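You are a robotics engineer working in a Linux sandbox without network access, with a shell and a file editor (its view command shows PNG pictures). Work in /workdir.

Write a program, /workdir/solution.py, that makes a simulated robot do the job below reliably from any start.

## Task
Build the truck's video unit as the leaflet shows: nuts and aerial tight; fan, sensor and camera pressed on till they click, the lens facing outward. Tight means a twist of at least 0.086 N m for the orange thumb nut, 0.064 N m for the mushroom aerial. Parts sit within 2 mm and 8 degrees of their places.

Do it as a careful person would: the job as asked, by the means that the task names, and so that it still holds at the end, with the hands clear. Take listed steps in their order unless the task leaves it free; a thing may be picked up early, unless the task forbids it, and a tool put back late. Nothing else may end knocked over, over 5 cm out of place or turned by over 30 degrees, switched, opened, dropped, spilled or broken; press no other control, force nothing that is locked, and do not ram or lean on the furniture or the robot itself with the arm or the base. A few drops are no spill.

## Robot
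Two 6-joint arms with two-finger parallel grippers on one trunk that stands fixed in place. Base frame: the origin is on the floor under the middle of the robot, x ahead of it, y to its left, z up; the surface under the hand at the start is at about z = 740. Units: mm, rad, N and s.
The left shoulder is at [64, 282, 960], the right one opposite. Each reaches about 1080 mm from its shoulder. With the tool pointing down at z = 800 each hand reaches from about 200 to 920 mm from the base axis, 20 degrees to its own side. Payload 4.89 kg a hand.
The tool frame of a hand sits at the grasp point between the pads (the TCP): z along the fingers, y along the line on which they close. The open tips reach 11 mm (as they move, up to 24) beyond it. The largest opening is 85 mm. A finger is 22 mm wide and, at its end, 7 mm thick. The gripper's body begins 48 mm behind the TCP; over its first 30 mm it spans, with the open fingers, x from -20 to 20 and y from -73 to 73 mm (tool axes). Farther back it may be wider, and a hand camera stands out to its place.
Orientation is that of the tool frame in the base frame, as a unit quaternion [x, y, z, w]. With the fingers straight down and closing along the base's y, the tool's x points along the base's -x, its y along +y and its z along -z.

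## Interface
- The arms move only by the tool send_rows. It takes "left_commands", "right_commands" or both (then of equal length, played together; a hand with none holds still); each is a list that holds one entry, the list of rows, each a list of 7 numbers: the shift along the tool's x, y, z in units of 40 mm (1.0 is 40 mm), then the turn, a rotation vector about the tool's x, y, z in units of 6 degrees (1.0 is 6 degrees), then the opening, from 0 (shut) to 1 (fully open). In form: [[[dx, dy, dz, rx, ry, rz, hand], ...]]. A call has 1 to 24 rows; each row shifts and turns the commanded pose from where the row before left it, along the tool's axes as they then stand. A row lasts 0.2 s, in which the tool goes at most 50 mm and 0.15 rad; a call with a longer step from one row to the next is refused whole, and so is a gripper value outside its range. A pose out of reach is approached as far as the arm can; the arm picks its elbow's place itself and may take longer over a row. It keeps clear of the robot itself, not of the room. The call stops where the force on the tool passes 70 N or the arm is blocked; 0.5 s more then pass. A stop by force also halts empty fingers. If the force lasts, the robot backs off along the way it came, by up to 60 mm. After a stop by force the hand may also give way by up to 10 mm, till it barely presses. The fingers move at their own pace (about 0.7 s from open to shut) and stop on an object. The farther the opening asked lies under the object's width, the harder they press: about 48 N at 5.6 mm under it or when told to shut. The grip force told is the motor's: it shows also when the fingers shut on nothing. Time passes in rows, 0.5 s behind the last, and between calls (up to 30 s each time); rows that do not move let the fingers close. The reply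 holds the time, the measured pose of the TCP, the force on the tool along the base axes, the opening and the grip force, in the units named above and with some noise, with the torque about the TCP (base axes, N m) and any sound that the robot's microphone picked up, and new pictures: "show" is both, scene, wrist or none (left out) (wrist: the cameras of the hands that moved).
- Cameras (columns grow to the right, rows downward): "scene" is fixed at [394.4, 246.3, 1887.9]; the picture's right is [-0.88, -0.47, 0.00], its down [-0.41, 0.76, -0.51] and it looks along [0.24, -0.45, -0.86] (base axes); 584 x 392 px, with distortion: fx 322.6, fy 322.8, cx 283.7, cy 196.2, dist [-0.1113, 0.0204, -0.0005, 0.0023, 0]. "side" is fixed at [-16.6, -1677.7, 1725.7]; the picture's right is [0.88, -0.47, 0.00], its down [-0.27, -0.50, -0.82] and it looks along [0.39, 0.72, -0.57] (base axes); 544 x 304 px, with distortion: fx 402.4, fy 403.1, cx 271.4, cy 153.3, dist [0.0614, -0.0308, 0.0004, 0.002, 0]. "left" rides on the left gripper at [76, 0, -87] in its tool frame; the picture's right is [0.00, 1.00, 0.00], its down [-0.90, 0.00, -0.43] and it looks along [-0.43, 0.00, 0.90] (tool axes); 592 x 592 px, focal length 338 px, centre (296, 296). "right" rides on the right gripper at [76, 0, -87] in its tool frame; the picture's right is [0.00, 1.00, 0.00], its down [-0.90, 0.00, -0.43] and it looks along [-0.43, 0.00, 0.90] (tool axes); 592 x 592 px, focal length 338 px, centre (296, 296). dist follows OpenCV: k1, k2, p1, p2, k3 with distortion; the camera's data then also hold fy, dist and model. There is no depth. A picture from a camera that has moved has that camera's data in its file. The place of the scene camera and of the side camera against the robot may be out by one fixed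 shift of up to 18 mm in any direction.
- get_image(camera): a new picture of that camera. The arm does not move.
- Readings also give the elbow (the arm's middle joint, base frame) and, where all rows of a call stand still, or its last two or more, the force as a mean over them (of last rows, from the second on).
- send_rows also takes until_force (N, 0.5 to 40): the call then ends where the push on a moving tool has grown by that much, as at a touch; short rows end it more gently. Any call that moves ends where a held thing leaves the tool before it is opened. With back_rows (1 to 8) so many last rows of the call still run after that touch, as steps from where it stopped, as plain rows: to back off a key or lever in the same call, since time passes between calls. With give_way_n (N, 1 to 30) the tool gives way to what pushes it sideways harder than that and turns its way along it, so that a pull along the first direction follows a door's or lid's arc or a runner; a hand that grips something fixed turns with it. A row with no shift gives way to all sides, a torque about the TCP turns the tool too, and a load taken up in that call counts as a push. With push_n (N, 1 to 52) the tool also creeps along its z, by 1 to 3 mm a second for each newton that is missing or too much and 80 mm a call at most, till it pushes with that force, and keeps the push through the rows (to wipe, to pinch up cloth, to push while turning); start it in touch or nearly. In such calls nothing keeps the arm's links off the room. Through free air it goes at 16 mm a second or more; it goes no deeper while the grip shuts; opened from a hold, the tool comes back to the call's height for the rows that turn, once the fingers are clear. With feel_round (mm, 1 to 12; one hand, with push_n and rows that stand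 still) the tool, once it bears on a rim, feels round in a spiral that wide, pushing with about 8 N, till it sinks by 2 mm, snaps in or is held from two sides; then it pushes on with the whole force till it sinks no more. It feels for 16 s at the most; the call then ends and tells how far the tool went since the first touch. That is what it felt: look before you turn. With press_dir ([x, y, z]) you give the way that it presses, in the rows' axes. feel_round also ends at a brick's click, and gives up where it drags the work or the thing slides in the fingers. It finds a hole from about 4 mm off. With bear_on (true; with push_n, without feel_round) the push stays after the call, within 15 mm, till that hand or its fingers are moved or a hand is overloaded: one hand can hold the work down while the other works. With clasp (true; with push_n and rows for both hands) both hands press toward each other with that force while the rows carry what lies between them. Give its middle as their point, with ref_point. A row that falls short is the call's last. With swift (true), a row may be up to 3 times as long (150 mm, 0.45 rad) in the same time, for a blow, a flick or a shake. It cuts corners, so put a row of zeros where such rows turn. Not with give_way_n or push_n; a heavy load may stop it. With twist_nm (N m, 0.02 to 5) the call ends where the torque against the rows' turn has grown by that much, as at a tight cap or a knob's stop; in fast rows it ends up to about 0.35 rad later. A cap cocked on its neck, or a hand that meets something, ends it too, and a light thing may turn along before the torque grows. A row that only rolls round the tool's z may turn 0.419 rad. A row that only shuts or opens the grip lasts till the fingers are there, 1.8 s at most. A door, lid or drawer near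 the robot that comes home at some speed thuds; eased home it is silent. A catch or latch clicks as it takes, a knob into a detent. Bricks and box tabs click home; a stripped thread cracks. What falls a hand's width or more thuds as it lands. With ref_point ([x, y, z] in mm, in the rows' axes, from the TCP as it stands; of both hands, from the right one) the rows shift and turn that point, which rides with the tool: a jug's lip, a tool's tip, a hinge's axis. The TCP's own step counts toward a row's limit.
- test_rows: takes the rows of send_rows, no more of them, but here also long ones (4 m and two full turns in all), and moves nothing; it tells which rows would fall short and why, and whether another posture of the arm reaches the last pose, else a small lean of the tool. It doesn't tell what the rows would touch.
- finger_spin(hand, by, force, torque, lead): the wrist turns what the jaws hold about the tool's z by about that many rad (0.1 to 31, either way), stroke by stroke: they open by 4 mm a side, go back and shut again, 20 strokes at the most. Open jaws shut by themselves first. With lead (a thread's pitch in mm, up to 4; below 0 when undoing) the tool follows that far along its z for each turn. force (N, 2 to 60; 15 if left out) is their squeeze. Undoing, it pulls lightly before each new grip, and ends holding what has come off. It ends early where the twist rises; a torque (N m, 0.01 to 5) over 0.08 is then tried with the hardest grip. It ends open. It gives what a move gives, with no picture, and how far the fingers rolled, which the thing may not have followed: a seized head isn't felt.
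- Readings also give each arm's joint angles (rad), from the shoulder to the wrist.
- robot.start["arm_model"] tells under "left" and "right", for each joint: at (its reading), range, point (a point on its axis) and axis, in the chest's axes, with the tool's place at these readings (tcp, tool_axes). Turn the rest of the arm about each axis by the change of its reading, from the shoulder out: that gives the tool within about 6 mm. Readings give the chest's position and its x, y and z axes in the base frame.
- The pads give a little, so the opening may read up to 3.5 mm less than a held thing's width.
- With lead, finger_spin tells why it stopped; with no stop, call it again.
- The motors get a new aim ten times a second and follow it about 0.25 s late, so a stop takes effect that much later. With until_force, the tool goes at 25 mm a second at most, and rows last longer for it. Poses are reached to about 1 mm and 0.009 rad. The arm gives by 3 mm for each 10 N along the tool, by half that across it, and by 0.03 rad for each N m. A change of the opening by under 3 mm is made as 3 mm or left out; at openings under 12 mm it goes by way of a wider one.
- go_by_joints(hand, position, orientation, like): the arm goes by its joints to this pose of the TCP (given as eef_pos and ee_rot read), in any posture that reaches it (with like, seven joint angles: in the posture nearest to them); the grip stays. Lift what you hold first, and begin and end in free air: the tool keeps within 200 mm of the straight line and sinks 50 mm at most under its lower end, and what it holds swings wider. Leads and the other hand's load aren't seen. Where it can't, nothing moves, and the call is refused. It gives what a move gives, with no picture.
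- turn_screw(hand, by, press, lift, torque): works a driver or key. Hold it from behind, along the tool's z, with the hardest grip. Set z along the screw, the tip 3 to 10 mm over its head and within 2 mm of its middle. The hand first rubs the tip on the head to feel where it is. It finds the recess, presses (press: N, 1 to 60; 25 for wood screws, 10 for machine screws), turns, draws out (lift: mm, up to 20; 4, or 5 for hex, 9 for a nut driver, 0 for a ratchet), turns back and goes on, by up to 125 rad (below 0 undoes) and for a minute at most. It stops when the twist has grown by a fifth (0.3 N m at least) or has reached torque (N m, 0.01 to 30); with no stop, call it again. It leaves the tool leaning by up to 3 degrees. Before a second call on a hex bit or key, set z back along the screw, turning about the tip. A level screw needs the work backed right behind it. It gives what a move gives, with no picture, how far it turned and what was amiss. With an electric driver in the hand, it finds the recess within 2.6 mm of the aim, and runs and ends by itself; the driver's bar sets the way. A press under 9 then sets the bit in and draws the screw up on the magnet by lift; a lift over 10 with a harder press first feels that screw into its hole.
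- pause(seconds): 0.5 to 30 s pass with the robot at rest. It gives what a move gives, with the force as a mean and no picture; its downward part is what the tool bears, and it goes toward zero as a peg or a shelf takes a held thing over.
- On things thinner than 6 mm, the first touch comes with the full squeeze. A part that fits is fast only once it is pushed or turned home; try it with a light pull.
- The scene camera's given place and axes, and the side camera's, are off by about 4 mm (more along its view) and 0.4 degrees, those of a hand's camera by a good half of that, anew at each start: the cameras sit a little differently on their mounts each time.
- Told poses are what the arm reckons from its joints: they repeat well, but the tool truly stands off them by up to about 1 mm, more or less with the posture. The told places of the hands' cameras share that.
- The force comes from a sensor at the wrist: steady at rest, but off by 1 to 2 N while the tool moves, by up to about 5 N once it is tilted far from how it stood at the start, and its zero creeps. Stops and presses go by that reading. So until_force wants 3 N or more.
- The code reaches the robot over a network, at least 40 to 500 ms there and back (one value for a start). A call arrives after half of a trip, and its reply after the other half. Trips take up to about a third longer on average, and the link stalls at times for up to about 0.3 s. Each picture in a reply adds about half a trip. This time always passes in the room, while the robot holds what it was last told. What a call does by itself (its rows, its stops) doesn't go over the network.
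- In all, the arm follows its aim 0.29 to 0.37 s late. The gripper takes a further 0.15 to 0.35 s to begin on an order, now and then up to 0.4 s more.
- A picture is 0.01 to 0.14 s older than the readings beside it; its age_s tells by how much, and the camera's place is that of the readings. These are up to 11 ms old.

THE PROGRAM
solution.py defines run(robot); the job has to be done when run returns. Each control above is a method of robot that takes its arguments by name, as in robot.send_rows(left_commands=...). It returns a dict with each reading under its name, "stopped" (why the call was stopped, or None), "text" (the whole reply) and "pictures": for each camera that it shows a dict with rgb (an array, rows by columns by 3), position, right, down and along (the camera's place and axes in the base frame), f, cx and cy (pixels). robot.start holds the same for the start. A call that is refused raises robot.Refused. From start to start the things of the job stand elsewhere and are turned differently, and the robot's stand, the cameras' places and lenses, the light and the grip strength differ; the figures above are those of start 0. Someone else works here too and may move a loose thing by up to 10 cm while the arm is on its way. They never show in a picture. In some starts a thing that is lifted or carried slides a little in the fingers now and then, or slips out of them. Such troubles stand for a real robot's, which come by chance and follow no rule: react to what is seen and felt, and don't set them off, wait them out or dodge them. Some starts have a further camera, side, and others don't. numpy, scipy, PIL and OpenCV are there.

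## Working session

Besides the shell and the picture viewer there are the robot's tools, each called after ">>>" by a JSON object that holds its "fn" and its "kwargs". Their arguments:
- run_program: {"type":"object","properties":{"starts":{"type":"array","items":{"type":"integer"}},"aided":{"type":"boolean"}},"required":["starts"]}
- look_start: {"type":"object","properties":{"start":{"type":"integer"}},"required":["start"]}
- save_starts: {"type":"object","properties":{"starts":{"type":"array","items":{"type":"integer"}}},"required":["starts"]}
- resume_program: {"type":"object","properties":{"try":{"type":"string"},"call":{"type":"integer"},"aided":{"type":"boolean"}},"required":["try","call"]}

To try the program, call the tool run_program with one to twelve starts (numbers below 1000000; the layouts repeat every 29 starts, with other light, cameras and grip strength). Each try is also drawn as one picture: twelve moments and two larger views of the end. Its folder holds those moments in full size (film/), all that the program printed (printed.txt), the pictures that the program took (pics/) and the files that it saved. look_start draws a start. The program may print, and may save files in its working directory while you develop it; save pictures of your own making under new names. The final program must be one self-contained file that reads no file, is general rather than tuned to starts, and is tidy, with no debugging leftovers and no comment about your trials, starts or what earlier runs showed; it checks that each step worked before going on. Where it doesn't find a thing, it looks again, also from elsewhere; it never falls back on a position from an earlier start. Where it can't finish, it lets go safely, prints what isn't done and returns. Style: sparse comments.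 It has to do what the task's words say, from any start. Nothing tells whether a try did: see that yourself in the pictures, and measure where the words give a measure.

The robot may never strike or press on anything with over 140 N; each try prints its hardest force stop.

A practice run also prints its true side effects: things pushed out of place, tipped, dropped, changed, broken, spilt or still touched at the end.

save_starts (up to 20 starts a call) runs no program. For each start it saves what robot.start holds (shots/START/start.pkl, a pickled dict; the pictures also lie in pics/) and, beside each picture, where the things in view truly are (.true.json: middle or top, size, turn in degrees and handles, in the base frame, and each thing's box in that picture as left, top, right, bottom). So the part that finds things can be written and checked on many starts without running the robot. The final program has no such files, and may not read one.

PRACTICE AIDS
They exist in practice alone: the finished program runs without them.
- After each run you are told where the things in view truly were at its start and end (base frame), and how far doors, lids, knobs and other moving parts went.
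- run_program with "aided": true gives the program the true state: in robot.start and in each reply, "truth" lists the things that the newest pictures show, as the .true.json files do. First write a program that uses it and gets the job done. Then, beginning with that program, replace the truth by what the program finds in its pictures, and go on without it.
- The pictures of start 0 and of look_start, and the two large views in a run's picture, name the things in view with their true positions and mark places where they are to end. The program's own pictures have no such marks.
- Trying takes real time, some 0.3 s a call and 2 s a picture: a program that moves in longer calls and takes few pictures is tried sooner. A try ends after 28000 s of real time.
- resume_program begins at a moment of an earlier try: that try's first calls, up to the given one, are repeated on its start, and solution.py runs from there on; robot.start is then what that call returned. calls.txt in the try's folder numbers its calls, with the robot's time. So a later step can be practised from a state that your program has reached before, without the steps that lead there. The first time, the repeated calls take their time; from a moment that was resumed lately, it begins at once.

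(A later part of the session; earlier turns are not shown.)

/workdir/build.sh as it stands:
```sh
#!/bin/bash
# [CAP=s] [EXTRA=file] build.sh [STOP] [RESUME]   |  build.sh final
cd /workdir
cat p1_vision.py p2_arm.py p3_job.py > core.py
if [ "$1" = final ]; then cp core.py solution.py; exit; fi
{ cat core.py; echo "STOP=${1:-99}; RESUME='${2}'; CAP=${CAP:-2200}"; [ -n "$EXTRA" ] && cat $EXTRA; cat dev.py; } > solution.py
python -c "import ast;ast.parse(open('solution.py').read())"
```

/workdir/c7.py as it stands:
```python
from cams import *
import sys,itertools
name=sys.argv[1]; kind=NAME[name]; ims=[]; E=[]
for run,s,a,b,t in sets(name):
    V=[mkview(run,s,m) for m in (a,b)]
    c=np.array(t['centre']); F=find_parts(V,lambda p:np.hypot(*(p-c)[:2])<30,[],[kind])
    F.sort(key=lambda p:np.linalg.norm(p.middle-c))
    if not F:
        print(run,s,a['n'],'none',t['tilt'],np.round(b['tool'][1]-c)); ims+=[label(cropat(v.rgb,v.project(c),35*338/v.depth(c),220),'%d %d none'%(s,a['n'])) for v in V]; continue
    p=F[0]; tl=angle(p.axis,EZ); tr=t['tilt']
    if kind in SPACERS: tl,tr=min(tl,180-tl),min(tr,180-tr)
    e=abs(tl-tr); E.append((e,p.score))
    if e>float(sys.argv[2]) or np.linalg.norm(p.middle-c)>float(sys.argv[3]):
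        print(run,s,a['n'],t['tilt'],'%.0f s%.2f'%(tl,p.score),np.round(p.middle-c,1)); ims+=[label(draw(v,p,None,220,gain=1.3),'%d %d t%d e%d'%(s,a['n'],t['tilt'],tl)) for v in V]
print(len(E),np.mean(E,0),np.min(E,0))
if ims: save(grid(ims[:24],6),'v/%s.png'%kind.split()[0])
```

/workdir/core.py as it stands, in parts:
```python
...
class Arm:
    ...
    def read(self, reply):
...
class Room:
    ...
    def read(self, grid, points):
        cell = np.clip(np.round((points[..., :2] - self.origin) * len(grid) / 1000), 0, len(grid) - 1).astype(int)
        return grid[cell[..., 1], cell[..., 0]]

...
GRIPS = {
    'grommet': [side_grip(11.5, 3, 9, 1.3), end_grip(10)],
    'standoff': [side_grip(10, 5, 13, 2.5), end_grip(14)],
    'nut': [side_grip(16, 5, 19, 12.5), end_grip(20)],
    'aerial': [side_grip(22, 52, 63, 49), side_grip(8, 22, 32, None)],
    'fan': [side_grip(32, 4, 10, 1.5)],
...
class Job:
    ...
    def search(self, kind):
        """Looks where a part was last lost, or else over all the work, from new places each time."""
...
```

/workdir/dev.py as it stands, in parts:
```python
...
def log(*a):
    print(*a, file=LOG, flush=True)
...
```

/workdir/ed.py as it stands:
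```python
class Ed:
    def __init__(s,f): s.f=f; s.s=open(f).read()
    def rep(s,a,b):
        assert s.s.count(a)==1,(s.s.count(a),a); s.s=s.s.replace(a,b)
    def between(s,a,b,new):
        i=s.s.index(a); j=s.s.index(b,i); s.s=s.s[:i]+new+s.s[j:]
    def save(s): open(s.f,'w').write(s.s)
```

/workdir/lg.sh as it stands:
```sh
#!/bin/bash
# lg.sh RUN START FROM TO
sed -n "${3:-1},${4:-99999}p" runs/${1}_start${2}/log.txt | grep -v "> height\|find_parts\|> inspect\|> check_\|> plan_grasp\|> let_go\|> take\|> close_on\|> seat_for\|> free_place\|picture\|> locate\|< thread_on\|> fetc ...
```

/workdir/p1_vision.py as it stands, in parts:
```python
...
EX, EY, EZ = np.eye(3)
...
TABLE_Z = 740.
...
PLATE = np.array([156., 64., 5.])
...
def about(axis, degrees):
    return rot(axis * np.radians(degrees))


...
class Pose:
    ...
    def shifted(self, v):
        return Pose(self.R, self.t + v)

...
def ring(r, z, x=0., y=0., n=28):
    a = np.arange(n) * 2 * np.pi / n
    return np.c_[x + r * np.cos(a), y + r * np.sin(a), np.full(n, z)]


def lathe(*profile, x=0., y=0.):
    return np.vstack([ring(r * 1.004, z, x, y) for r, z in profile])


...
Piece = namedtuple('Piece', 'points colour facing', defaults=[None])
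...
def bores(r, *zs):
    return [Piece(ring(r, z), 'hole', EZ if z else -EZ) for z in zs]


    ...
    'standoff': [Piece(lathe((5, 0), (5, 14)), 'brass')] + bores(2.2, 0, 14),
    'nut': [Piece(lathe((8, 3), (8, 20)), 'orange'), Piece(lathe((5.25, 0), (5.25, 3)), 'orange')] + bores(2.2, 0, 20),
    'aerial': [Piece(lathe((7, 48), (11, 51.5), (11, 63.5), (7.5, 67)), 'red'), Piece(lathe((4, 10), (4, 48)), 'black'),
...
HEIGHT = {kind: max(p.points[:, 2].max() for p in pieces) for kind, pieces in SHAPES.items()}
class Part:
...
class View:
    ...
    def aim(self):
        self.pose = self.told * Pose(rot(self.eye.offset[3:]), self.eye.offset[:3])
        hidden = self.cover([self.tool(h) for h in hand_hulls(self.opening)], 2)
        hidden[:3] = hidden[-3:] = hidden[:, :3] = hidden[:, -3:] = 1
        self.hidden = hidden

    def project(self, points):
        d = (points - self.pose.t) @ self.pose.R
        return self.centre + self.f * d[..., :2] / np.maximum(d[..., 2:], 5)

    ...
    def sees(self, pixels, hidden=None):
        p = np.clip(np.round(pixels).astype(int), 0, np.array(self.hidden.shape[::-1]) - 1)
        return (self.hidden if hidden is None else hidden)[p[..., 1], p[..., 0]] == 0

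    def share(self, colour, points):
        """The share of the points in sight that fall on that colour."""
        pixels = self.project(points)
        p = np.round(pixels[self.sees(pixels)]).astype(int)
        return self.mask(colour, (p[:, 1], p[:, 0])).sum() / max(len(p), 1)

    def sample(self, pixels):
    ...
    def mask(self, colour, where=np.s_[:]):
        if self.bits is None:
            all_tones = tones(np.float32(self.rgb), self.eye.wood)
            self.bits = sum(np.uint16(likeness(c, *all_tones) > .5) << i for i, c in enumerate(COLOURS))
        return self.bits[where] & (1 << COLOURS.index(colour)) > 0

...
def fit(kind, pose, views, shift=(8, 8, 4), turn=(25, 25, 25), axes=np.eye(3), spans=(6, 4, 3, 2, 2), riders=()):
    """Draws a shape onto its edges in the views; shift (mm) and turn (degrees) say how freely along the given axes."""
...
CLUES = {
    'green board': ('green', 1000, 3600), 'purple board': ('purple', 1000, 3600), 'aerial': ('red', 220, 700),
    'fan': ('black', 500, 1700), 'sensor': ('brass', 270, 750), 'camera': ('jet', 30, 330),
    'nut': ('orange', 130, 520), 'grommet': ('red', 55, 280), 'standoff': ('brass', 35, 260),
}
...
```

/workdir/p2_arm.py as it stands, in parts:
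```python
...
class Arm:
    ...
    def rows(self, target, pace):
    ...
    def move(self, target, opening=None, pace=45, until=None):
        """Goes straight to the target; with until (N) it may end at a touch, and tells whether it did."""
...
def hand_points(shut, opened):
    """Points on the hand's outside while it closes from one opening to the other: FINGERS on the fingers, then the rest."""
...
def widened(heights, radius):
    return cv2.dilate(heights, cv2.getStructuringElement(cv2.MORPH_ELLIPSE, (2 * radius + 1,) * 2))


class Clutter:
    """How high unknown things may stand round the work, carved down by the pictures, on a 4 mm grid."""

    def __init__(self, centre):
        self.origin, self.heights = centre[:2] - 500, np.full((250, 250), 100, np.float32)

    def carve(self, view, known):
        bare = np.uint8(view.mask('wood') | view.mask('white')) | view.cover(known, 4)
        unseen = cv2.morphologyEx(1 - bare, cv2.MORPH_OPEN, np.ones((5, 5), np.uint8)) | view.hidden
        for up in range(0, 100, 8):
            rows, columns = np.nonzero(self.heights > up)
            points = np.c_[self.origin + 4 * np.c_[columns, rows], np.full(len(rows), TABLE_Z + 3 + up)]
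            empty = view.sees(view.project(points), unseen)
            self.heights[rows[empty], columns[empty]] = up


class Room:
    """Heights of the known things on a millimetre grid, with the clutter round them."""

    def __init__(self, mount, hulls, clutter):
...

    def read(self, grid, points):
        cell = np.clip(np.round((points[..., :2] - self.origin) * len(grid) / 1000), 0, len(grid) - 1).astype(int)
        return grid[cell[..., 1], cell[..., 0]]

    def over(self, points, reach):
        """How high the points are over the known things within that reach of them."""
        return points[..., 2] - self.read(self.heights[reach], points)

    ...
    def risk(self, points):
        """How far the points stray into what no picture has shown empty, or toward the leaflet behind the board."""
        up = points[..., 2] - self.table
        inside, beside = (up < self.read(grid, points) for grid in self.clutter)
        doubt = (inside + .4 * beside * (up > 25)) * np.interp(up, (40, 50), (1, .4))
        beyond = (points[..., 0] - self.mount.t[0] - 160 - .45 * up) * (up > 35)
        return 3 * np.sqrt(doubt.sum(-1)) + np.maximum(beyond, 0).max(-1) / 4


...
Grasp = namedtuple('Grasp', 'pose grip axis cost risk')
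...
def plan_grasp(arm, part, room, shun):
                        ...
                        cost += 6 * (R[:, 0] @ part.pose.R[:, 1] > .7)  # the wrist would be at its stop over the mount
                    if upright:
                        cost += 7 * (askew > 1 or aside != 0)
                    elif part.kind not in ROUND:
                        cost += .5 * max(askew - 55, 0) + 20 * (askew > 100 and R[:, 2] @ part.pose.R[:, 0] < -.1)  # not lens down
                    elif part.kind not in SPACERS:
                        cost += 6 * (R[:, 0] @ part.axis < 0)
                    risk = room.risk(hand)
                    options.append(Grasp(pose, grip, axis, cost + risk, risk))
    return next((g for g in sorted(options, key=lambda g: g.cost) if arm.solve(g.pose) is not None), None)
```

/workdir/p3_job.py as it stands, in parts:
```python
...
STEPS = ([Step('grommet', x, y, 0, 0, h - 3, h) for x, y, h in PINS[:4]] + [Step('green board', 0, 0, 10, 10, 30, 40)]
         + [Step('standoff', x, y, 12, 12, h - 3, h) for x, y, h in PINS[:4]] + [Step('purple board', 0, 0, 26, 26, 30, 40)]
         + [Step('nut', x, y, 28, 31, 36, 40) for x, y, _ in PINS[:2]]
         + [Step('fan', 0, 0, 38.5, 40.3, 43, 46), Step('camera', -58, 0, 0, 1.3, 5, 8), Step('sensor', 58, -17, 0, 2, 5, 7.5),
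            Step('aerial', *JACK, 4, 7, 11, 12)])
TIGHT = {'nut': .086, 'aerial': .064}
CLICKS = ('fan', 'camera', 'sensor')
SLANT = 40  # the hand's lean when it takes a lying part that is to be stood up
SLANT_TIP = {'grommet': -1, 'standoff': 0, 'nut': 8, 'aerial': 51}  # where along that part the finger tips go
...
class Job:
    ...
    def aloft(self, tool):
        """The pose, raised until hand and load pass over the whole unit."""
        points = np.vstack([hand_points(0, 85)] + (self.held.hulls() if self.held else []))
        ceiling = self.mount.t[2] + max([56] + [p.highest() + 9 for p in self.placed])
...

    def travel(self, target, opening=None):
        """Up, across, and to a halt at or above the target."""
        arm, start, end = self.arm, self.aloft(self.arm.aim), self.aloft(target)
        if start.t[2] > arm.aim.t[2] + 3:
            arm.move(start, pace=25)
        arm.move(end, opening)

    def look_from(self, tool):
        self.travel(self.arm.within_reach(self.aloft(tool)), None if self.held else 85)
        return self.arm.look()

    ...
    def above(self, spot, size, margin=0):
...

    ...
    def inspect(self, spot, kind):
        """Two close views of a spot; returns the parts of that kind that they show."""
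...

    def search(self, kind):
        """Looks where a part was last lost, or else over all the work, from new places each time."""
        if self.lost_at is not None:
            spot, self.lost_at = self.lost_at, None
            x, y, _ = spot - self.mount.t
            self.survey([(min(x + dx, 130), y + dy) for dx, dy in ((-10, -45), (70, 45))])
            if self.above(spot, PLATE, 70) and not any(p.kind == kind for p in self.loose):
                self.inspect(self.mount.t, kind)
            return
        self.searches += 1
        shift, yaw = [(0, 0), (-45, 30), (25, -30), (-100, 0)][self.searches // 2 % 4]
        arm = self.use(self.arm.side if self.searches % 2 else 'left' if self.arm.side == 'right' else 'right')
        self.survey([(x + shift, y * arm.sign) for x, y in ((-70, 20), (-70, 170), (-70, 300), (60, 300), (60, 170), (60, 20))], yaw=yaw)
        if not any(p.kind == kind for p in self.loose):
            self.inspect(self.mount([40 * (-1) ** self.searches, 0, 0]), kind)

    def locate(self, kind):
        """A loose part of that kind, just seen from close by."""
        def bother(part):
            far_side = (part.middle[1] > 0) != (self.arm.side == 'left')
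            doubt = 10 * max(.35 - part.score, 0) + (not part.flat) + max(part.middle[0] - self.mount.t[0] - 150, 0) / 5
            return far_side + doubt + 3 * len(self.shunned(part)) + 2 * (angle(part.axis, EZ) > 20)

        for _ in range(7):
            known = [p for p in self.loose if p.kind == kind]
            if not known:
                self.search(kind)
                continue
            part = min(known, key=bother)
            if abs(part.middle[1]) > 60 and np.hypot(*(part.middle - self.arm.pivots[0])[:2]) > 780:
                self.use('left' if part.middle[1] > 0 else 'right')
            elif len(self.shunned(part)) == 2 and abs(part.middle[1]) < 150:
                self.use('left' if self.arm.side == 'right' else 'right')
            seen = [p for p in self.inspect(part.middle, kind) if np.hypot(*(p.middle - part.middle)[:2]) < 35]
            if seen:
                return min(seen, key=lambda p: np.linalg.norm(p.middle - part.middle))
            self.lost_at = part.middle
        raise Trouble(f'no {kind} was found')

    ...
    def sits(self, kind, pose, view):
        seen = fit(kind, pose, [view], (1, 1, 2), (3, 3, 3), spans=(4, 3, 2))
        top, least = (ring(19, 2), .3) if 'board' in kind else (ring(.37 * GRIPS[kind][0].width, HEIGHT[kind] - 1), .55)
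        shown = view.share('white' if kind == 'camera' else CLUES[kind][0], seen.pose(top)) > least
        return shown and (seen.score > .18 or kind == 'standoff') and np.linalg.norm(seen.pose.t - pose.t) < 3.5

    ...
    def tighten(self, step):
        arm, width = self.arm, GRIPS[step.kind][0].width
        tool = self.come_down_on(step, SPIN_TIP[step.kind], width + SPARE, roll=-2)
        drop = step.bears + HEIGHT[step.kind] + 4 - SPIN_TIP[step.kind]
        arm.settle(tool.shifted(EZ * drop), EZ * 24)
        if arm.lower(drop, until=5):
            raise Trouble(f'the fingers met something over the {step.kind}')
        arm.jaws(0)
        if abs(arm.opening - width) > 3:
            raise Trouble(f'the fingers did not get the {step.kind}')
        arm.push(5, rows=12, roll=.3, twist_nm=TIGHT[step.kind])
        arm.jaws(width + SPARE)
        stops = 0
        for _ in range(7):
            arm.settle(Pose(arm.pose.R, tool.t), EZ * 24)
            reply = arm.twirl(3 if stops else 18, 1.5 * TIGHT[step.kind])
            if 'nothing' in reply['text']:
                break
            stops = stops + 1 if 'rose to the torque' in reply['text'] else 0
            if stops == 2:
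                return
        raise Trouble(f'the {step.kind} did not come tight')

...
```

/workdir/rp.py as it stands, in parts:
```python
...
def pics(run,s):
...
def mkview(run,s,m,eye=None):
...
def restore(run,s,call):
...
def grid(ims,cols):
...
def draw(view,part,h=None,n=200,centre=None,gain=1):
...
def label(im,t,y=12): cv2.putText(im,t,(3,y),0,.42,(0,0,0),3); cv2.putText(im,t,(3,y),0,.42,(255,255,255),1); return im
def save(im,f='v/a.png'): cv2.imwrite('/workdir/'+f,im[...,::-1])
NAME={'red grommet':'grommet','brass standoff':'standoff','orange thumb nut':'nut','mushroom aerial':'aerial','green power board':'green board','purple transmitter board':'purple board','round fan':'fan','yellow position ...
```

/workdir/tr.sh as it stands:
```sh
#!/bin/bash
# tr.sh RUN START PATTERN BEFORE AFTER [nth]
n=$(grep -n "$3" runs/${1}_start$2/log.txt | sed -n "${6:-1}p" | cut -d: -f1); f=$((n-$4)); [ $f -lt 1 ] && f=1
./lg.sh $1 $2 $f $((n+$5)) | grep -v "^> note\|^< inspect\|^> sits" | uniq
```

View /workdir/v/a.png

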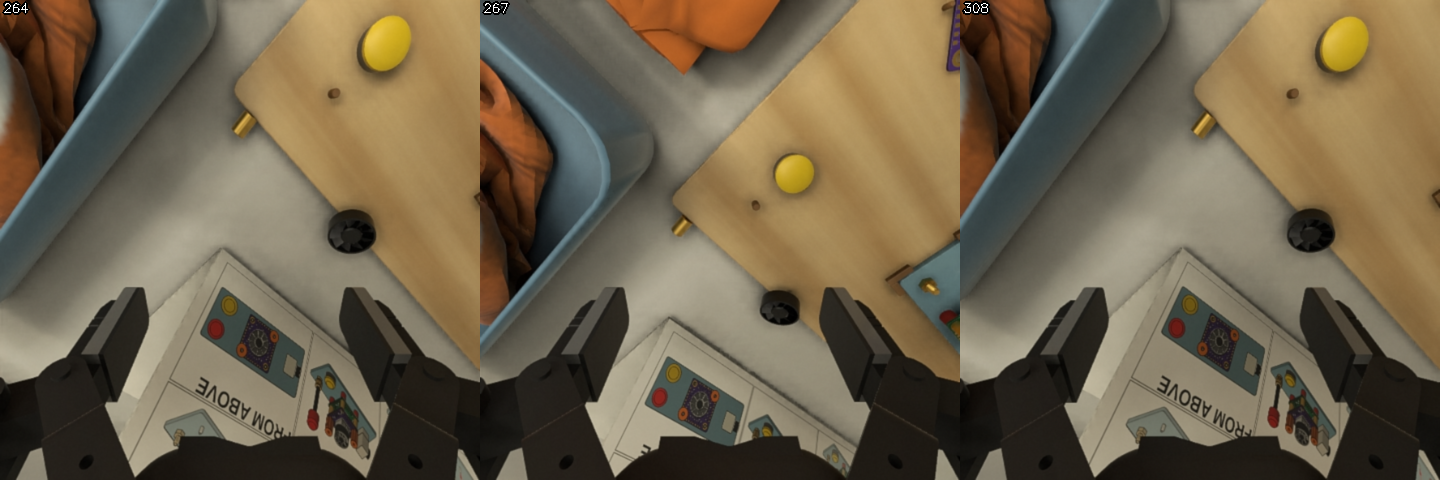

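```bash
cd /workdir && cat > s1.py <<'E'
from rp import *
import sys
ims=[]
for d in sorted(glob.glob('runs/%s_start*'%sys.argv[1])):
    run,s=d.split('/')[1].split('_start'); s=int(s)
    P={m['n']:m for m in pics(run,s)}; L=open(d+'/log.txt').read().split('\n'); n=None; done=set()
    for i,l in enumerate(L):
        g=re.match(r'\s+#(\d+) picture',l)
        if g: n=int(g.group(1))
        if '< sits False' in l and n not in done:
            done.add(n)
            g=re.search(r'sits \[(.*?), P\((\S+) (\S+) (\S+)\|.* h(\S+)\)',L[i-1]); kind=g.group(1)
            pose=Pose(about(EZ,float(g.group(5))),[float(g.group(k)) for k in (2,3,4)]); v=mkview(run,s,P[n])
            seen = fit(kind, pose, [v], (1, 1, 2), (3, 3, 3), spans=(4, 3, 2))
            top = ring(19, 2) if 'board' in kind else ring(.37 * GRIPS[kind][0].width, HEIGHT[kind] - 1)
            sh=v.share('white' if kind == 'camera' else CLUES[kind][0], seen.pose(top))
            t=min((t for t in P[n]['truth'] if NAME.get(t['name'])==kind),key=lambda t:np.linalg.norm(seen.middle-t['centre']))
            print(s,n,kind,'share %.2f score %.2f d'%(sh,seen.score),np.round(seen.pose.t-pose.t,1),'truth',np.round(t['centre']-Part(kind,pose).middle,1),t['tilt'])
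            ims.append(label(draw(v,seen,26,220),'%d %d'%(s,n)))
if ims: save(grid(ims[:24],6))
E
python s1.py 012
```

```text
19 443 nut share 0.00 score 0.22 d [-0.3 -0.4  0.2] truth [-1.5  1.2  0.5] 0
19 446 nut share 0.00 score 0.14 d [ 0.  -0.2  0.2] truth [-1.5  1.1  0.5] 0
19 506 fan share 0.86 score 0.48 d [0.5 0.4 0.1] truth [ 1.2 -0.2  1.3] 0
25 293 standoff share 0.54 score 0.22 d [-0.  -0.1 -0.1] truth [ 1.  -0.5  0. ] 0
3 421 nut share 0.00 score 0.26 d [-0.3 -0.5  0.5] truth [-0.2 -1.   0.5] 0
3 424 nut share 0.00 score 0.21 d [ 0.1 -0.2  0.3] truth [-0.1 -1.   0.5] 0
6 510 nut share 0.36 score 0.26 d [-0.4 -0.4  0.2] truth [-0.8  0.2  0.8] 0
6 513 nut share 0.00 score 0.16 d [ 0.  -0.2  0.1] truth [-0.8  0.2  0.9] 0
```

View /workdir/v/a.png

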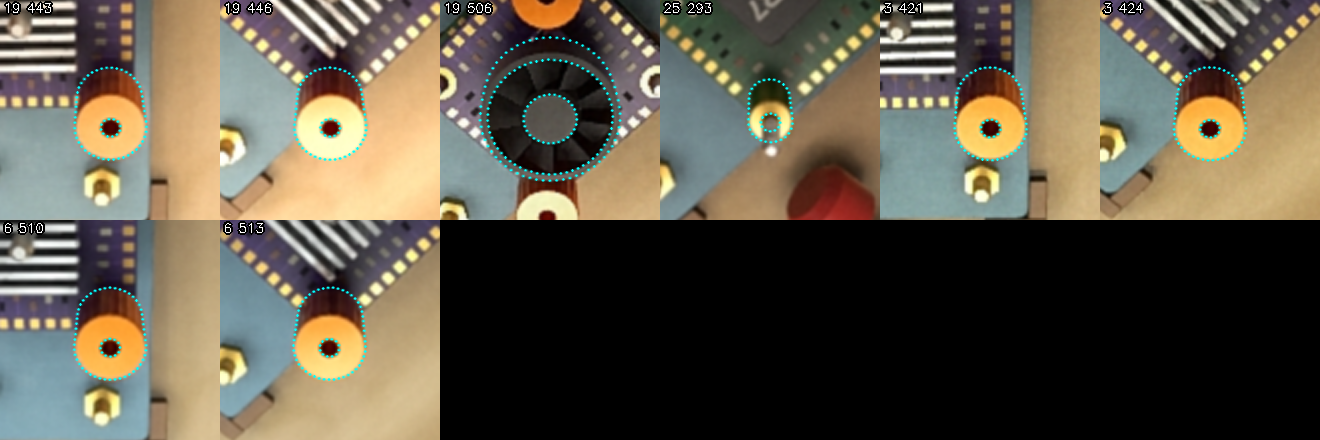

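```bash
cd /workdir && python - <<'E'
from ed import Ed
e=Ed('p1_vision.py')
e.rep('''    def share(self, colour, points):
        """The share of the points in sight that fall on that colour."""
        pixels = self.project(points)
        p = np.round(pixels[self.sees(pixels)]).astype(int)
        return self.mask(colour, (p[:, 1], p[:, 0])).sum() / max(len(p), 1)
''','''    def share(self, colour, points, glare=256):
        """The share of the points in sight that fall on that colour, or on a glare of that brightness."""
        pixels = self.project(points)
        where = tuple(np.round(pixels[self.sees(pixels)]).astype(int).T[::-1])
        return (self.mask(colour, where) | (self.rgb[where].max(-1) >= glare)).sum() / max(len(where[0]), 1)
''')
e.rep("""Piece(lathe((5.25, 0), (5.25, 3)), 'orange')] + bores(2.2, 0, 20),""","""Piece(lathe((5.25, 0), (5.25, 3)), 'orange'),
            Piece(ring(8, 20), 'crease', EZ)] + bores(2.2, 0, 20),""")
e.save()
e=Ed('p3_job.py')
e.rep("seen.pose(top)) > least","seen.pose(top), glare=240) > least")
e.between("    def travel(self, target, opening=None):","    def look_from",'''    def travel(self, target, opening=None):
        """Up, across, and to a halt at or above the target."""
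        arm, start, end = self.arm, self.aloft(self.arm.aim), self.aloft(target)
        hand = np.vstack([hand_points(w, w) for w in np.linspace(arm.grip, opening or arm.grip, 3)])
        lift = max(self.clutter.lift(start(hand) * (1 - s) + end(hand) * s) for s in np.linspace(0, 1, 16))
        if start.t[2] + lift > arm.aim.t[2] + 3:
            arm.move(start.shifted(EZ * lift), pace=25)
        arm.move(end.shifted(EZ * lift), opening)

''')
e.save()
e=Ed('p2_arm.py')
e.rep('''            self.heights[rows[empty], columns[empty]] = up
''','''            self.heights[rows[empty], columns[empty]] = up

    def lift(self, points):
        """How far the points must rise to clear it."""
        return max((TABLE_Z + read_grid(widened(self.heights, 2), self.origin, points) - points[:, 2]).max(), 0)
''')
e.rep('''class Clutter:''','''def read_grid(grid, origin, points):
    """The values at these points of a grid that spans a square metre."""
    cell = np.clip(np.round((points[..., :2] - origin) * len(grid) / 1000), 0, len(grid) - 1).astype(int)
    return grid[cell[..., 1], cell[..., 0]]


class Clutter:''')
e.between("    def read(self, grid, points):","    def over(","")
e.rep("self.read(self.heights[reach], points)","read_grid(self.heights[reach], self.origin, points)")
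e.rep("up < self.read(grid, points)","up < read_grid(grid, self.origin, points)")
e.rep("options.append(Grasp(pose, grip, axis, cost + risk, risk))","options.append(Grasp(pose, grip, axis, cost + 1.6 * risk, risk))")
e.save()
E
./build.sh 99; sed -i "s/seen.pose(top))/seen.pose(top),240)/" s1.py; python s1.py 012; python c7.py 'orange thumb nut' 9 3.5; python - <<'E'
from rp import *
ims=[]
for s,c in ((7,391),(20,262),(16,547),(3,60),(12,60),(25,60)):
    job=restore('012',s,c); h=job.clutter.heights[25:225,50:200]
    ims.append(label(cv2.resize(cv2.applyColorMap(np.uint8(h*2.5),cv2.COLORMAP_JET)[...,::-1],None,fx=2.2,fy=2.2,interpolation=0),str(s)))
save(grid(ims,3))
E
```

```text
19 443 nut share 1.00 score 0.29 d [-0.3 -0.4 -0.4] truth [-1.5  1.2  0.5] 0
19 446 nut share 1.00 score 0.22 d [-0.  -0.3 -0.3] truth [-1.5  1.1  0.5] 0
19 506 fan share 0.86 score 0.48 d [0.5 0.4 0.1] truth [ 1.2 -0.2  1.3] 0
25 293 standoff share 0.75 score 0.22 d [-0.  -0.1 -0.1] truth [ 1.  -0.5  0. ] 0
3 421 nut share 1.00 score 0.30 d [-0.2 -0.6 -0. ] truth [-0.2 -1.   0.5] 0
3 424 nut share 1.00 score 0.27 d [ 0.1 -0.2 -0.3] truth [-0.1 -1.   0.5] 0
6 510 nut share 1.00 score 0.32 d [-0.3 -0.5 -0.1] truth [-0.8  0.2  0.8] 0
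6 513 nut share 1.00 score 0.24 d [ 0.1 -0.2 -0.3] truth [-0.8  0.2  0.9] 0
010 12 471 0 4 s0.35 [ 2.2  0.6 -2.8]
010 19 1347 0 16 s0.18 [-4.2  2.4 -3.2]
57 [2.08 0.46] [0.01 0.18]
```

View /workdir/v/a.png

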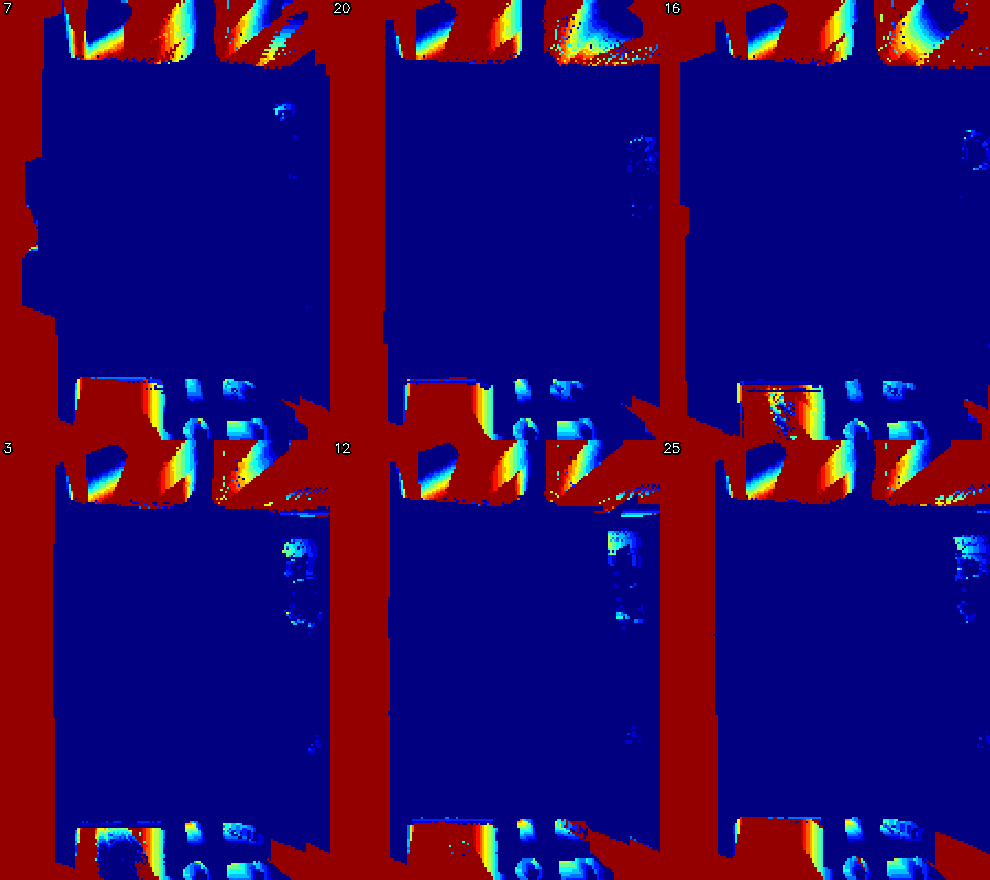

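```bash
cd /workdir && python - <<'E'
from ed import Ed
e=Ed('p1_vision.py')
e.rep("""'orange'),
            Piece(ring(8, 20), 'crease', EZ)] + bores""","""'orange')] + bores""")
e.save()
e=Ed('p3_job.py')
e.rep("""        return shown and (seen.score > .18 or kind == 'standoff') and""","""        return shown and seen.score > {'standoff': 0, 'nut': .1}.get(kind, .18) and""")
e.save()
E
./build.sh 99; ./tr.sh 012 6 "> search" 22 50 | cut -c1-330
```

```text
> confirm [Step('standoff', -20, 20, 12, 12, 30.299999999999997, 33.3), P(-20.0 20.0 12.0|z[0. 0. 1.] h100)]
#301 t471.4 right=2 -> [638.9, 75.2, 831.8] F[-0.4, -0.2, 0.3] w16.7 
#302 t473.7 right=3 -> [648.1, 73.7, 832.8] F[-0.2, -0.3, 0.3] w85.3 
< check_mount P(615.2 54.6 750.7|z[0. 0. 1.] h-90) yaw -89.83 True
< sits True
CHECKPOINT call 304 step 8 t475 cpu 13
> install [8]
#305 t477.1 right=2 -> [648.5, 74.2, 900.1] F[-0.1, -0.2, 0.1] w85.3 
#306 t480.7 right=13 -> [432.0, -430.0, 1052.2] F[-0.3, 0.0, 0.0] w85.3 
#307 t484.1 left=12 -> [785.4, 101.2, 847.1] F[1.1, 0.0, 0.4] w85.3 
#310 t487.3 left=2 -> [717.3, 71.9, 846.9] F[1.3, 0.2, 0.1] w85.3 
< note [<aerial 691.6 112.2 756.1 ax[-0.92 0.38 0.06] s0.38 low746.2>, <fan 738.3 176.0 748.9 ax[0.26 0.01 0.97] s0.38 low739.5>, <nut 749.2 35.0 748.2 ax[-0.56 -0.83 0. ] s0.46 low740.2>]
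> search [standoff]
#313 t490.9 left=2 -> [706.8, 56.8, 891.7] F[0.6, 0.1, -0.2] w85.3 
#316 t494.4 left=3 -> [744.2, 146.6, 892.4] F[1.1, 0.2, -0.1] w85.3 
< note [<aerial 691.2 111.9 756.1 ax[-0.92 0.38 0.06] s0.32 low746.2>, <fan 738.4 175.9 748.1 ax[0.33 0. 0.95] s0.39 low737.7>, <nut 748.9 34.7 748.2 ax[-0.55 -0.83 0. ] s0.45 low740.2>]
> search [standoff]
#319 t498.6 left=5 -> [543.8, 74.8, 891.7] F[1.4, 0.1, 0.0] w85.3 
#322 t502.3 left=4 -> [544.7, 224.6, 891.6] F[1.1, -0.2, 0.0] w85.3 
#325 t505.7 left=3 -> [544.7, 354.2, 892.1] F[0.7, -0.2, 0.1] w85.3 
#328 t509.2 left=3 -> [675.0, 353.7, 891.7] F[1.1, -0.1, 0.2] w85.3 
#331 t512.8 left=3 -> [674.4, 223.3, 891.7] F[1.0, 0.5, -0.4] w85.3 
#334 t516.4 left=4 -> [673.6, 73.4, 892.2] F[0.9, 0.6, 0.0] w85.3 
< note [<aerial 691.1 111.7 756.1 ax[-0.92 0.38 0.06] s0.47 low746.2>, <fan 737.9 175.5 749.1 ax[0.28 0.01 0.96] s0.33 low739.4>, <camera 490.3 196.4 757.2 ax[-0.32 0.06 0.94] s0.33 low740.6>, <nut 738.5 293.7 749.6 ax[-0.87 -0.22
#337 t524.9 left=5 -> [548.7, -77.6, 846.8] F[0.7, 0.2, -0.1] w85.3 
#340 t528.1 left=2 -> [481.0, -107.2, 846.0] F[1.2, -0.1, 0.0] w85.3 
< note [<sensor 500.3 -173.8 752.0 ax[-0.44 0.03 0.9 ] s0.40 low740.5>, <standoff 482.8 -77.4 747.2 ax[-0. 0. 1.] s0.29 low740.2>]
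< locate <standoff 482.8 -77.4 747.2 ax[-0. 0. 1.] s0.29 low740.2> truth [482.0, -78.0, 747.0] tilt 0 yaw -114.0
< plan_grasp G(P(482.8 -77.4 767.0|z[ 0. -0. -1.] h-177) w10 cost0.1 risk0.0)
#343 t533.0 left=1 -> [480.6, -77.1, 831.3] F[1.7, 0.0, -0.1] w16.7 
#344 t534.4 left=2 -> [480.6, -77.2, 783.4] F[1.4, 0.2, 0.3] w16.7 
#345 t535.6 left=1 -> [481.9, -77.1, 783.1] F[0.9, 0.2, 0.5] w16.7 
#346 t536.8 left=1 -> [481.9, -77.1, 783.1] F[1.2, 0.3, 0.3] w16.7 
#347 t538.1 left=1 -> [482.5, -77.9, 783.5] F[0.9, -0.2, 0.5] w16.7 
#348 t540.3 left=6 until_force=4 -> [483.2, -77.6, 767.0] F[1.3, 0.2, 0.6] w16.7 
#349 t541.9 left=1 -> [483.1, -77.5, 766.9] F[1.1, 0.1, 0.7] w10.0 
< close_on <standoff 0.4 0.0 19.7 ax[-0. -0. -1.] s0.00 low12.7>
> thread_on [Step('standoff', 20, -20, 12, 12, 30.299999999999997, 33.3)]
< seat_for [P(20.0 -20.0 12.0|z[0. 0. 1.] h-10), 0]
#350 t543.5 left=3 -> [482.9, -77.4, 833.0] F[1.5, 0.0, -0.5] w10.0 
#351 t547.1 left=13 -> [606.8, 14.5, 833.2] F[0.8, -0.2, -0.2] w10.0 
< check_hold <standoff 1.3 1.0 19.7 ax[-0. 0. -1.] s0.29 low12.7>
```

```bash
cd /workdir && ./tr.sh 012 25 "slipped out" 45 10 | cut -c1-250; ./tr.sh 012 25 "> search" 12 22 | cut -c1-330;  ./tr.sh 012 19 "slipped out" 12 25 | cut -c1-250
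```

```text
< height 11.80
#242 t344.3 left=1 -> [746.3, 71.2, 787.8] F[0.4, -1.0, -0.6] w16.8 
> confirm [Step('standoff', -20, -20, 12, 12, 37, 40), P(-20.0 -20.0 12.0|z[0. 0. 1.] h120)]
#243 t345.5 left=2 -> [746.1, 71.4, 831.5] F[-0.2, -0.5, -1.4] w16.8 
#244 t347.2 left=1 -> [754.5, 63.7, 832.7] F[-0.7, -0.8, -1.2] w84.7 
< check_mount P(765.5 51.9 750.8|z[ 0. -0. 1.] h-90) yaw -89.79 True
< sits True
CHECKPOINT call 246 step 6 t348 cpu 16
> install [6]
#247 t350.6 left=6 -> [713.5, 2.7, 846.1] F[-0.1, -0.7, -1.0] w84.7 
#250 t353.2 left=2 -> [645.4, -26.9, 846.5] F[-0.2, -0.6, -0.8] w84.7 
< note [<purple board 634.1 -67.7 749.6 ax[-0.13 0. 0.99] s0.42 low740.1>, <standoff 645.9 2.8 746.8 ax[-0. 0. 1.] s0.32 low739.8>, <standoff 683.9 -116.9 752.8 ax[0. 0. 1.] s0.43 low745.8>]
< locate <standoff 645.9 2.8 746.8 ax[-0. 0. 1.] s0.32 low739.8> truth [645.0, 4.0, 747.0] tilt 0 yaw 122.0
< plan_grasp G(P(645.9 2.8 771.2|z[ 0. -0. -1.] h178) w10 cost10.7 risk0.0)
#253 t356.9 left=1 -> [645.7, 3.4, 831.5] F[0.6, -0.6, -1.0] w16.5 
#254 t358.1 left=2 -> [645.6, 3.3, 783.6] F[0.2, -0.3, -1.3] w16.5 
#255 t359.6 left=4 until_force=4 -> [645.4, 3.6, 771.5] F[-0.3, -0.5, -0.7] w16.5 
#256 t361.1 left=1 -> [645.4, 3.6, 771.5] F[0.0, -0.6, -0.5] w9.9 
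< close_on <standoff -0.7 -0.0 24.7 ax[ 0.01 0. -1. ] s0.00 low17.6>
> put_aside []
< free_place P(690.4 96.7 745.8|z[-0. 0. 1.] h10)
> set_down [P(690.4 96.7 745.8|z[-0. 0. 1.] h10)]
#257 t362.5 left=3 -> [645.2, 3.5, 838.9] F[-0.4, -0.4, -1.9] w9.9 
#258 t363.9 left=3 -> [689.7, 97.3, 838.4] F[-0.1, -0.2, -0.6] w9.9 
< check_hold <standoff -0.7 -0.9 24.7 ax[ 0.01 -0. -1. ] s0.47 low17.7>
#261 t366.5 left=2 -> [689.0, 97.4, 789.4] F[-0.4, -0.3, -0.6] w0.0 stopped in row 2: the held thing left the tool SYNC
!!! TROUBLE the part slipped out of the fingers
> recover []
#262 t367.9 left=1 -> [689.2, 97.5, 789.2] F[-0.8, -0.4, -0.3] w8.1 
#263 t369.3 left=3 -> [688.5, 97.7, 831.2] F[-0.4, -0.8, -1.4] w8.1 
CHECKPOINT call 263 step 6 t369 cpu 17
> install [6]
#264 t370.5 left=2 -> [688.5, 97.9, 899.6] F[0.2, -0.5, -1.5] w8.1 
#265 t373.3 left=10 -> [429.2, 429.5, 1049.5] F[-0.2, 0.0, -0.8] w8.1 
> confirm [Step('standoff', -20, 20, 12, 12, 30.299999999999997, 33.3), P(-20.0 20.0 12.0|z[0. 0. 1.] h50)]
#322 t449.2 right=2 -> [784.2, 75.3, 830.7] F[0.2, 0.1, -0.2] w16.8 
#323 t451.1 right=2 -> [784.9, 60.6, 832.6] F[0.2, 0.6, 0.2] w85.3 
< check_mount P(763.6 54.4 751.0|z[0. 0. 1.] h-90) yaw -89.91 True
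< sits True
CHECKPOINT call 325 step 8 t452 cpu 19
> install [8]
> search [standoff]
#326 t455.5 right=11 -> [693.7, 34.4, 891.1] F[0.5, 0.1, 0.1] w85.3 
#329 t458.5 right=4 -> [693.4, -115.7, 890.1] F[0.2, 0.1, -0.3] w85.3 
#332 t461.2 right=3 -> [693.4, -246.3, 890.2] F[0.2, 0.1, -0.3] w85.3 
#335 t463.9 right=3 -> [823.0, -245.7, 890.2] F[0.3, 0.2, 0.2] w85.3 
#338 t466.8 right=3 -> [823.5, -115.8, 890.7] F[0.3, 0.1, 0.2] w85.3 
#341 t469.7 right=4 -> [823.5, 34.2, 891.3] F[0.1, 0.2, 0.3] w85.3 
< note [<purple board 633.1 -65.9 749.9 ax[-0.13 0.01 0.99] s0.40 low740.3>, <aerial 845.5 22.9 755.9 ax[-1. -0.07 0.06] s0.42 low746.0>, <fan 856.0 -95.0 751.2 ax[0.12 0.02 0.99] s0.29 low743.9>, <sensor 886.5 -154.6 750.5 ax[0.2
#344 t474.8 right=1 -> [823.2, 34.1, 899.5] F[0.3, 0.2, -0.4] w85.3 
#345 t478.5 right=14 -> [429.0, -430.3, 1047.1] F[0.4, 0.5, -0.3] w85.3 
#346 t482.7 left=12 -> [755.8, 99.3, 844.8] F[-1.0, -0.8, -1.1] w84.7 
#349 t486.1 left=2 -> [687.5, 69.1, 844.3] F[0.1, -0.2, -1.1] w84.7 
#96 t115.2 left=2 -> [628.8, 110.0, 785.3] F[-0.5, 0.1, 0.0] w18.8 
#97 t116.1 left=1 -> [628.8, 110.0, 785.4] F[-0.6, 0.3, -0.2] w18.8 
#98 t117.0 left=1 -> [627.7, 110.4, 785.5] F[-0.6, -0.2, -0.5] w18.8 
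#99 t118.8 left=5 until_force=4 -> [627.8, 110.4, 772.5] F[-0.4, -0.1, 0.3] w18.8 
#100 t120.3 left=1 -> [627.8, 110.4, 772.6] F[-0.4, -0.4, 0.3] w11.2 
< close_on <grommet -0.1 0.0 21.1 ax[-0. -0. -1.] s0.00 low16.0>
> thread_on [Step('grommet', 20, 20, 0, 0, 37, 40)]
< seat_for [P(20.0 20.0 0.0|z[0. 0. 1.] h180), 0]
#101 t121.7 left=3 -> [627.8, 110.2, 833.0] F[-0.4, 0.1, -0.6] w11.2 
#102 t123.9 left=11 -> [693.1, 99.0, 833.4] F[-1.0, -0.1, -0.2] w0.0 stopped in row 8: the held thing left the tool SYNC
!!! TROUBLE the part slipped out of the fingers
> recover []
#103 t125.6 left=1 -> [693.2, 99.2, 833.2] F[-0.3, 0.1, -0.2] w8.0 
#104 t126.5 left=1 -> [693.2, 99.2, 833.2] F[-0.4, 0.2, -0.4] w8.0 
CHECKPOINT call 104 step 1 t126 cpu 7
> install [1]
#105 t129.5 left=11 -> [833.3, 102.0, 846.5] F[-0.7, 0.1, -0.5] w84.8 
#108 t132.0 left=2 -> [759.6, 116.8, 846.5] F[-0.1, -0.4, -0.6] w84.8 
< note [<camera 769.7 187.1 760.5 ax[ 0. -0. 1.] s0.42 low746.5>, <nut 857.3 178.5 748.6 ax[0.02 1. 0. ] s0.52 low740.5>, <grommet 777.0 141.0 751.5 ax[-0. -0. 1.] s0.55 low746.5>, <grommet 729.7 207.1 751.5 ax[0. 0. 1.] s0.59 low
< locate <grommet 777.0 141.0 751.5 ax[-0. -0. 1.] s0.55 low746.5> truth [776.0, 142.0, 751.0] tilt 0 yaw 48.0
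< plan_grasp G(P(777.0 141.0 772.1|z[ 0. 0. -1.] h176) w11.5 cost1.4 risk0.0)
#111 t135.7 left=4 -> [776.6, 140.4, 831.5] F[-0.7, -0.3, 0.3] w18.8 
#112 t136.8 left=2 -> [777.1, 140.7, 785.6] F[-0.7, -0.1, -0.2] w18.8 
#113 t138.5 left=5 until_force=4 -> [776.9, 141.0, 772.9] F[-0.2, 0.2, 0.1] w18.8 
#114 t139.8 left=1 -> [776.8, 141.0, 772.9] F[-0.5, 0.2, -0.1] w11.2 
< close_on <grommet -0.4 -0.0 21.4 ax[ 0.01 0. -1. ] s0.00 low16.3>
```

```bash
cd /workdir && python - <<'E'
from ed import Ed
e=Ed('p3_job.py')
e.rep("TIGHT = {'nut': .086, 'aerial': .064}\n","TIGHT = {'nut': .086, 'aerial': .064}\nTIGHT_MARGIN = {'nut': 1.75, 'aerial': 1.5}\n")
e.rep("1.5 * TIGHT[step.kind])","TIGHT_MARGIN[step.kind] * TIGHT[step.kind])")
e.rep('''    def search(self, kind):''','''    def missing(self, kind):
        return sum(p.kind == kind for p in self.loose + self.placed) < sum(step.kind == kind for step in STEPS)

    def search(self, kind):''')
e.rep("if self.above(spot, PLATE, 70) and not any(p.kind == kind for p in self.loose):","if self.above(spot, PLATE, 70) and self.missing(kind):")
e.rep('''        if not any(p.kind == kind for p in self.loose):
            self.inspect(self.mount([40''','''        if self.missing(kind):
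            self.inspect(self.mount([40''')
e.rep('''        for _ in range(7):
            known = [p for p in self.loose if p.kind == kind]
            if not known:
''','''        for _ in range(8):
            known = [p for p in self.loose if p.kind == kind]
            if not known or self.lost_at is not None:
''')
e.save()
E
grep CHECKPOINT runs/012_start16/log.txt | tail -8; head -3 runs/012_start16/calls.txt; ./build.sh 14 /workdir/runs/012_start16/ck_626.z; ls runs/012_start16/ck_6*
```

```text
CHECKPOINT call 509 step 12 t1119 cpu 21
CHECKPOINT call 547 step 13 t1176 cpu 22
CHECKPOINT call 625 step 13 t1348 cpu 25
CHECKPOINT call 690 step 13 t1490 cpu 27
CHECKPOINT call 750 step 13 t1629 cpu 29
CHECKPOINT call 816 step 13 t1772 cpu 30
CHECKPOINT call 873 step 13 t1902 cpu 32
CHECKPOINT call 931 step 13 t2042 cpu 34
1 1.6 s send_rows
2 3.2 s send_rows
3 5.3 s send_rows
runs/012_start16/ck_61.z
runs/012_start16/ck_625.z
runs/012_start16/ck_690.z
```

```bash
cd /workdir && ./build.sh 14 /workdir/runs/012_start16/ck_625.z
```

```text
(no output)
```

>>> {"fn": "resume_program", "kwargs": {"try": "012_start16", "call": 625, "aided": true}}

```text
start 16: the program ran to its end; ended at 1481 s after 75 calls; force stops 0; side effects: none; picture: runs/013_start16/film.png
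truly, at the start (base frame, mm): red grommet middle [816.0, 240.0, 751.0], turned 164.0 degrees; brass standoff middle [706.0, -81.0, 753.0], turned -147.0 degrees; red grommet middle [638.0, 306.0, 745.0], turned 45.0 degrees; brass standoff middle [635.0, 239.0, 747.0], turned -46.0 degrees; red grommet middle [822.0, -103.0, 751.0], turned 73.0 degrees; brass standoff middle [859.0, -172.0, 753.0], turned -96.0 degrees; red grommet middle [631.0, -132.0, 745.0], turned 92.0 degrees; brass standoff middle [642.0, 28.0, 745.0], turned -89.0 degrees; green power board middle [876.0, 171.0, 752.0], turned 71.0 degrees; purple transmitter board middle [718.0, -143.0, 756.0], turned -76.0 degrees; orange thumb nut middle [660.0, 125.0, 754.0], turned -26.0 degrees; orange thumb nut middle [855.0, 251.0, 754.0], turned 42.0 degrees; round fan middle [880.0, -36.0, 751.0], turned 44.0 degrees; white camera middle [749.0, 316.0, 761.0], turned 90.0 degrees; yellow position sensor middle [805.0, -168.0, 753.0], turned -144.0 degrees; mushroom aerial middle [695.0, 20.0, 755.0], turned 68.0 degrees
truly, at the end (base frame, mm): brass standoff middle [747.0, 77.0, 770.0], turned 146.0 degrees; red grommet middle [747.0, 77.0, 756.0], turned 154.0 degrees; brass standoff middle [787.0, 77.0, 770.0], turned 38.0 degrees; red grommet middle [787.0, 78.0, 756.0], turned 54.0 degrees; green power board middle [767.0, 58.0, 767.0], turned -90.0 degrees; purple transmitter board middle [767.0, 57.0, 787.0], turned -90.0 degrees; orange thumb nut middle [747.0, 77.0, 789.0], turned 62.0 degrees; orange thumb nut middle [787.0, 37.0, 789.0], turned 67.0 degrees; round fan middle [767.0, 57.0, 795.0], turned 37.0 degrees; white camera middle [767.0, 120.0, 765.0], turned -90.0 degrees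; yellow position sensor middle [806.0, -165.0, 753.0], turned -144.0 degrees; mushroom aerial middle [697.0, 24.0, 755.0], turned 68.0 degrees; caddy middle [682.0, 417.0, 757.0], turned -90.0 degrees; folded club t-shirt middle [701.0, -328.0, 771.0], turned -89.0 degrees; folded club t-shirt middle [699.0, -336.0, 750.0], turned -91.0 degrees
placed 14 t 1481 cpu 13
```

```bash
cd /workdir; python summ.py 013; grep -E "< locate|< plan_grasp|< close_on|< set_down|< check_hold|TROUBLE|heard" runs/013_start16/log.txt | cut -c1-200
```

```text
013_start16 13:SEARCH aside aside ^1.1 press [snap 30]
  < locate <camera 735.0 195.9 760.7 ax[-0.    0.01 -1.  ] s0.46 low746.6> truth [735.0, 200.0, 760.0] tilt 180 yaw -90.0
   < plan_grasp G(P(735.0 208.6 772.9|z[-0.   -0.62 -0.79] h-90) w24 cost55.7 risk0.0)
   < close_on <camera 2.2 -0.0 17.7 ax[-0.62  0.    0.78] s0.00 low0.6>
    < check_hold <camera 2.4 0.2 17.8 ax[-0.62  0.    0.78] s0.46 low0.6>
   < set_down <camera 750.2 191.6 756.1 ax[ 0.5   0.87 -0.  ] s1.00 low746.0>
  < locate <camera 750.4 193.1 756.6 ax[0.51 0.86 0.  ] s0.42 low746.6> truth [751.0, 192.0, 761.0] tilt 90 yaw 55.0
   < plan_grasp G(P(758.9 207.5 772.9|z[-0.31 -0.53 -0.79] h-121) w24 cost12.1 risk0.0)
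   < close_on <camera 2.3 -0.0 23.1 ax[-0.79  0.   -0.62] s0.00 low1.1>
    < check_hold <camera 2.3 0.1 23.2 ax[-0.79 -0.   -0.62] s0.33 low1.2>
   < set_down <camera 767.0 194.7 760.1 ax[-0.  0.  1.] s1.00 low746.1>
  < locate <camera 767.6 196.4 760.1 ax[ 0. -0.  1.] s0.44 low746.1> truth [765.0, 191.0, 760.0] tilt 0 yaw 60.0
   < plan_grasp G(P(767.6 196.4 776.0|z[-0.  0. -1.] h-120) w24 cost0.9 risk0.0)
   < close_on <camera 0.6 0.0 15.6 ax[ 0. -0. -1.] s0.00 low1.6>
  < check_hold <camera 2.6 -0.3 15.7 ax[ 0. -0. -1.] s0.38 low1.7>
      #698 t1476.1  left=8 push_n=30 -> [767.5, 116.4, 802.7] F[-8.8, 2.2, 29.6] w0.0 T[0.17, 0.14, 0.05] heard: snap
```

```bash
cd /workdir && CAP=2300 ./build.sh 99
```

```text
(no output)
```

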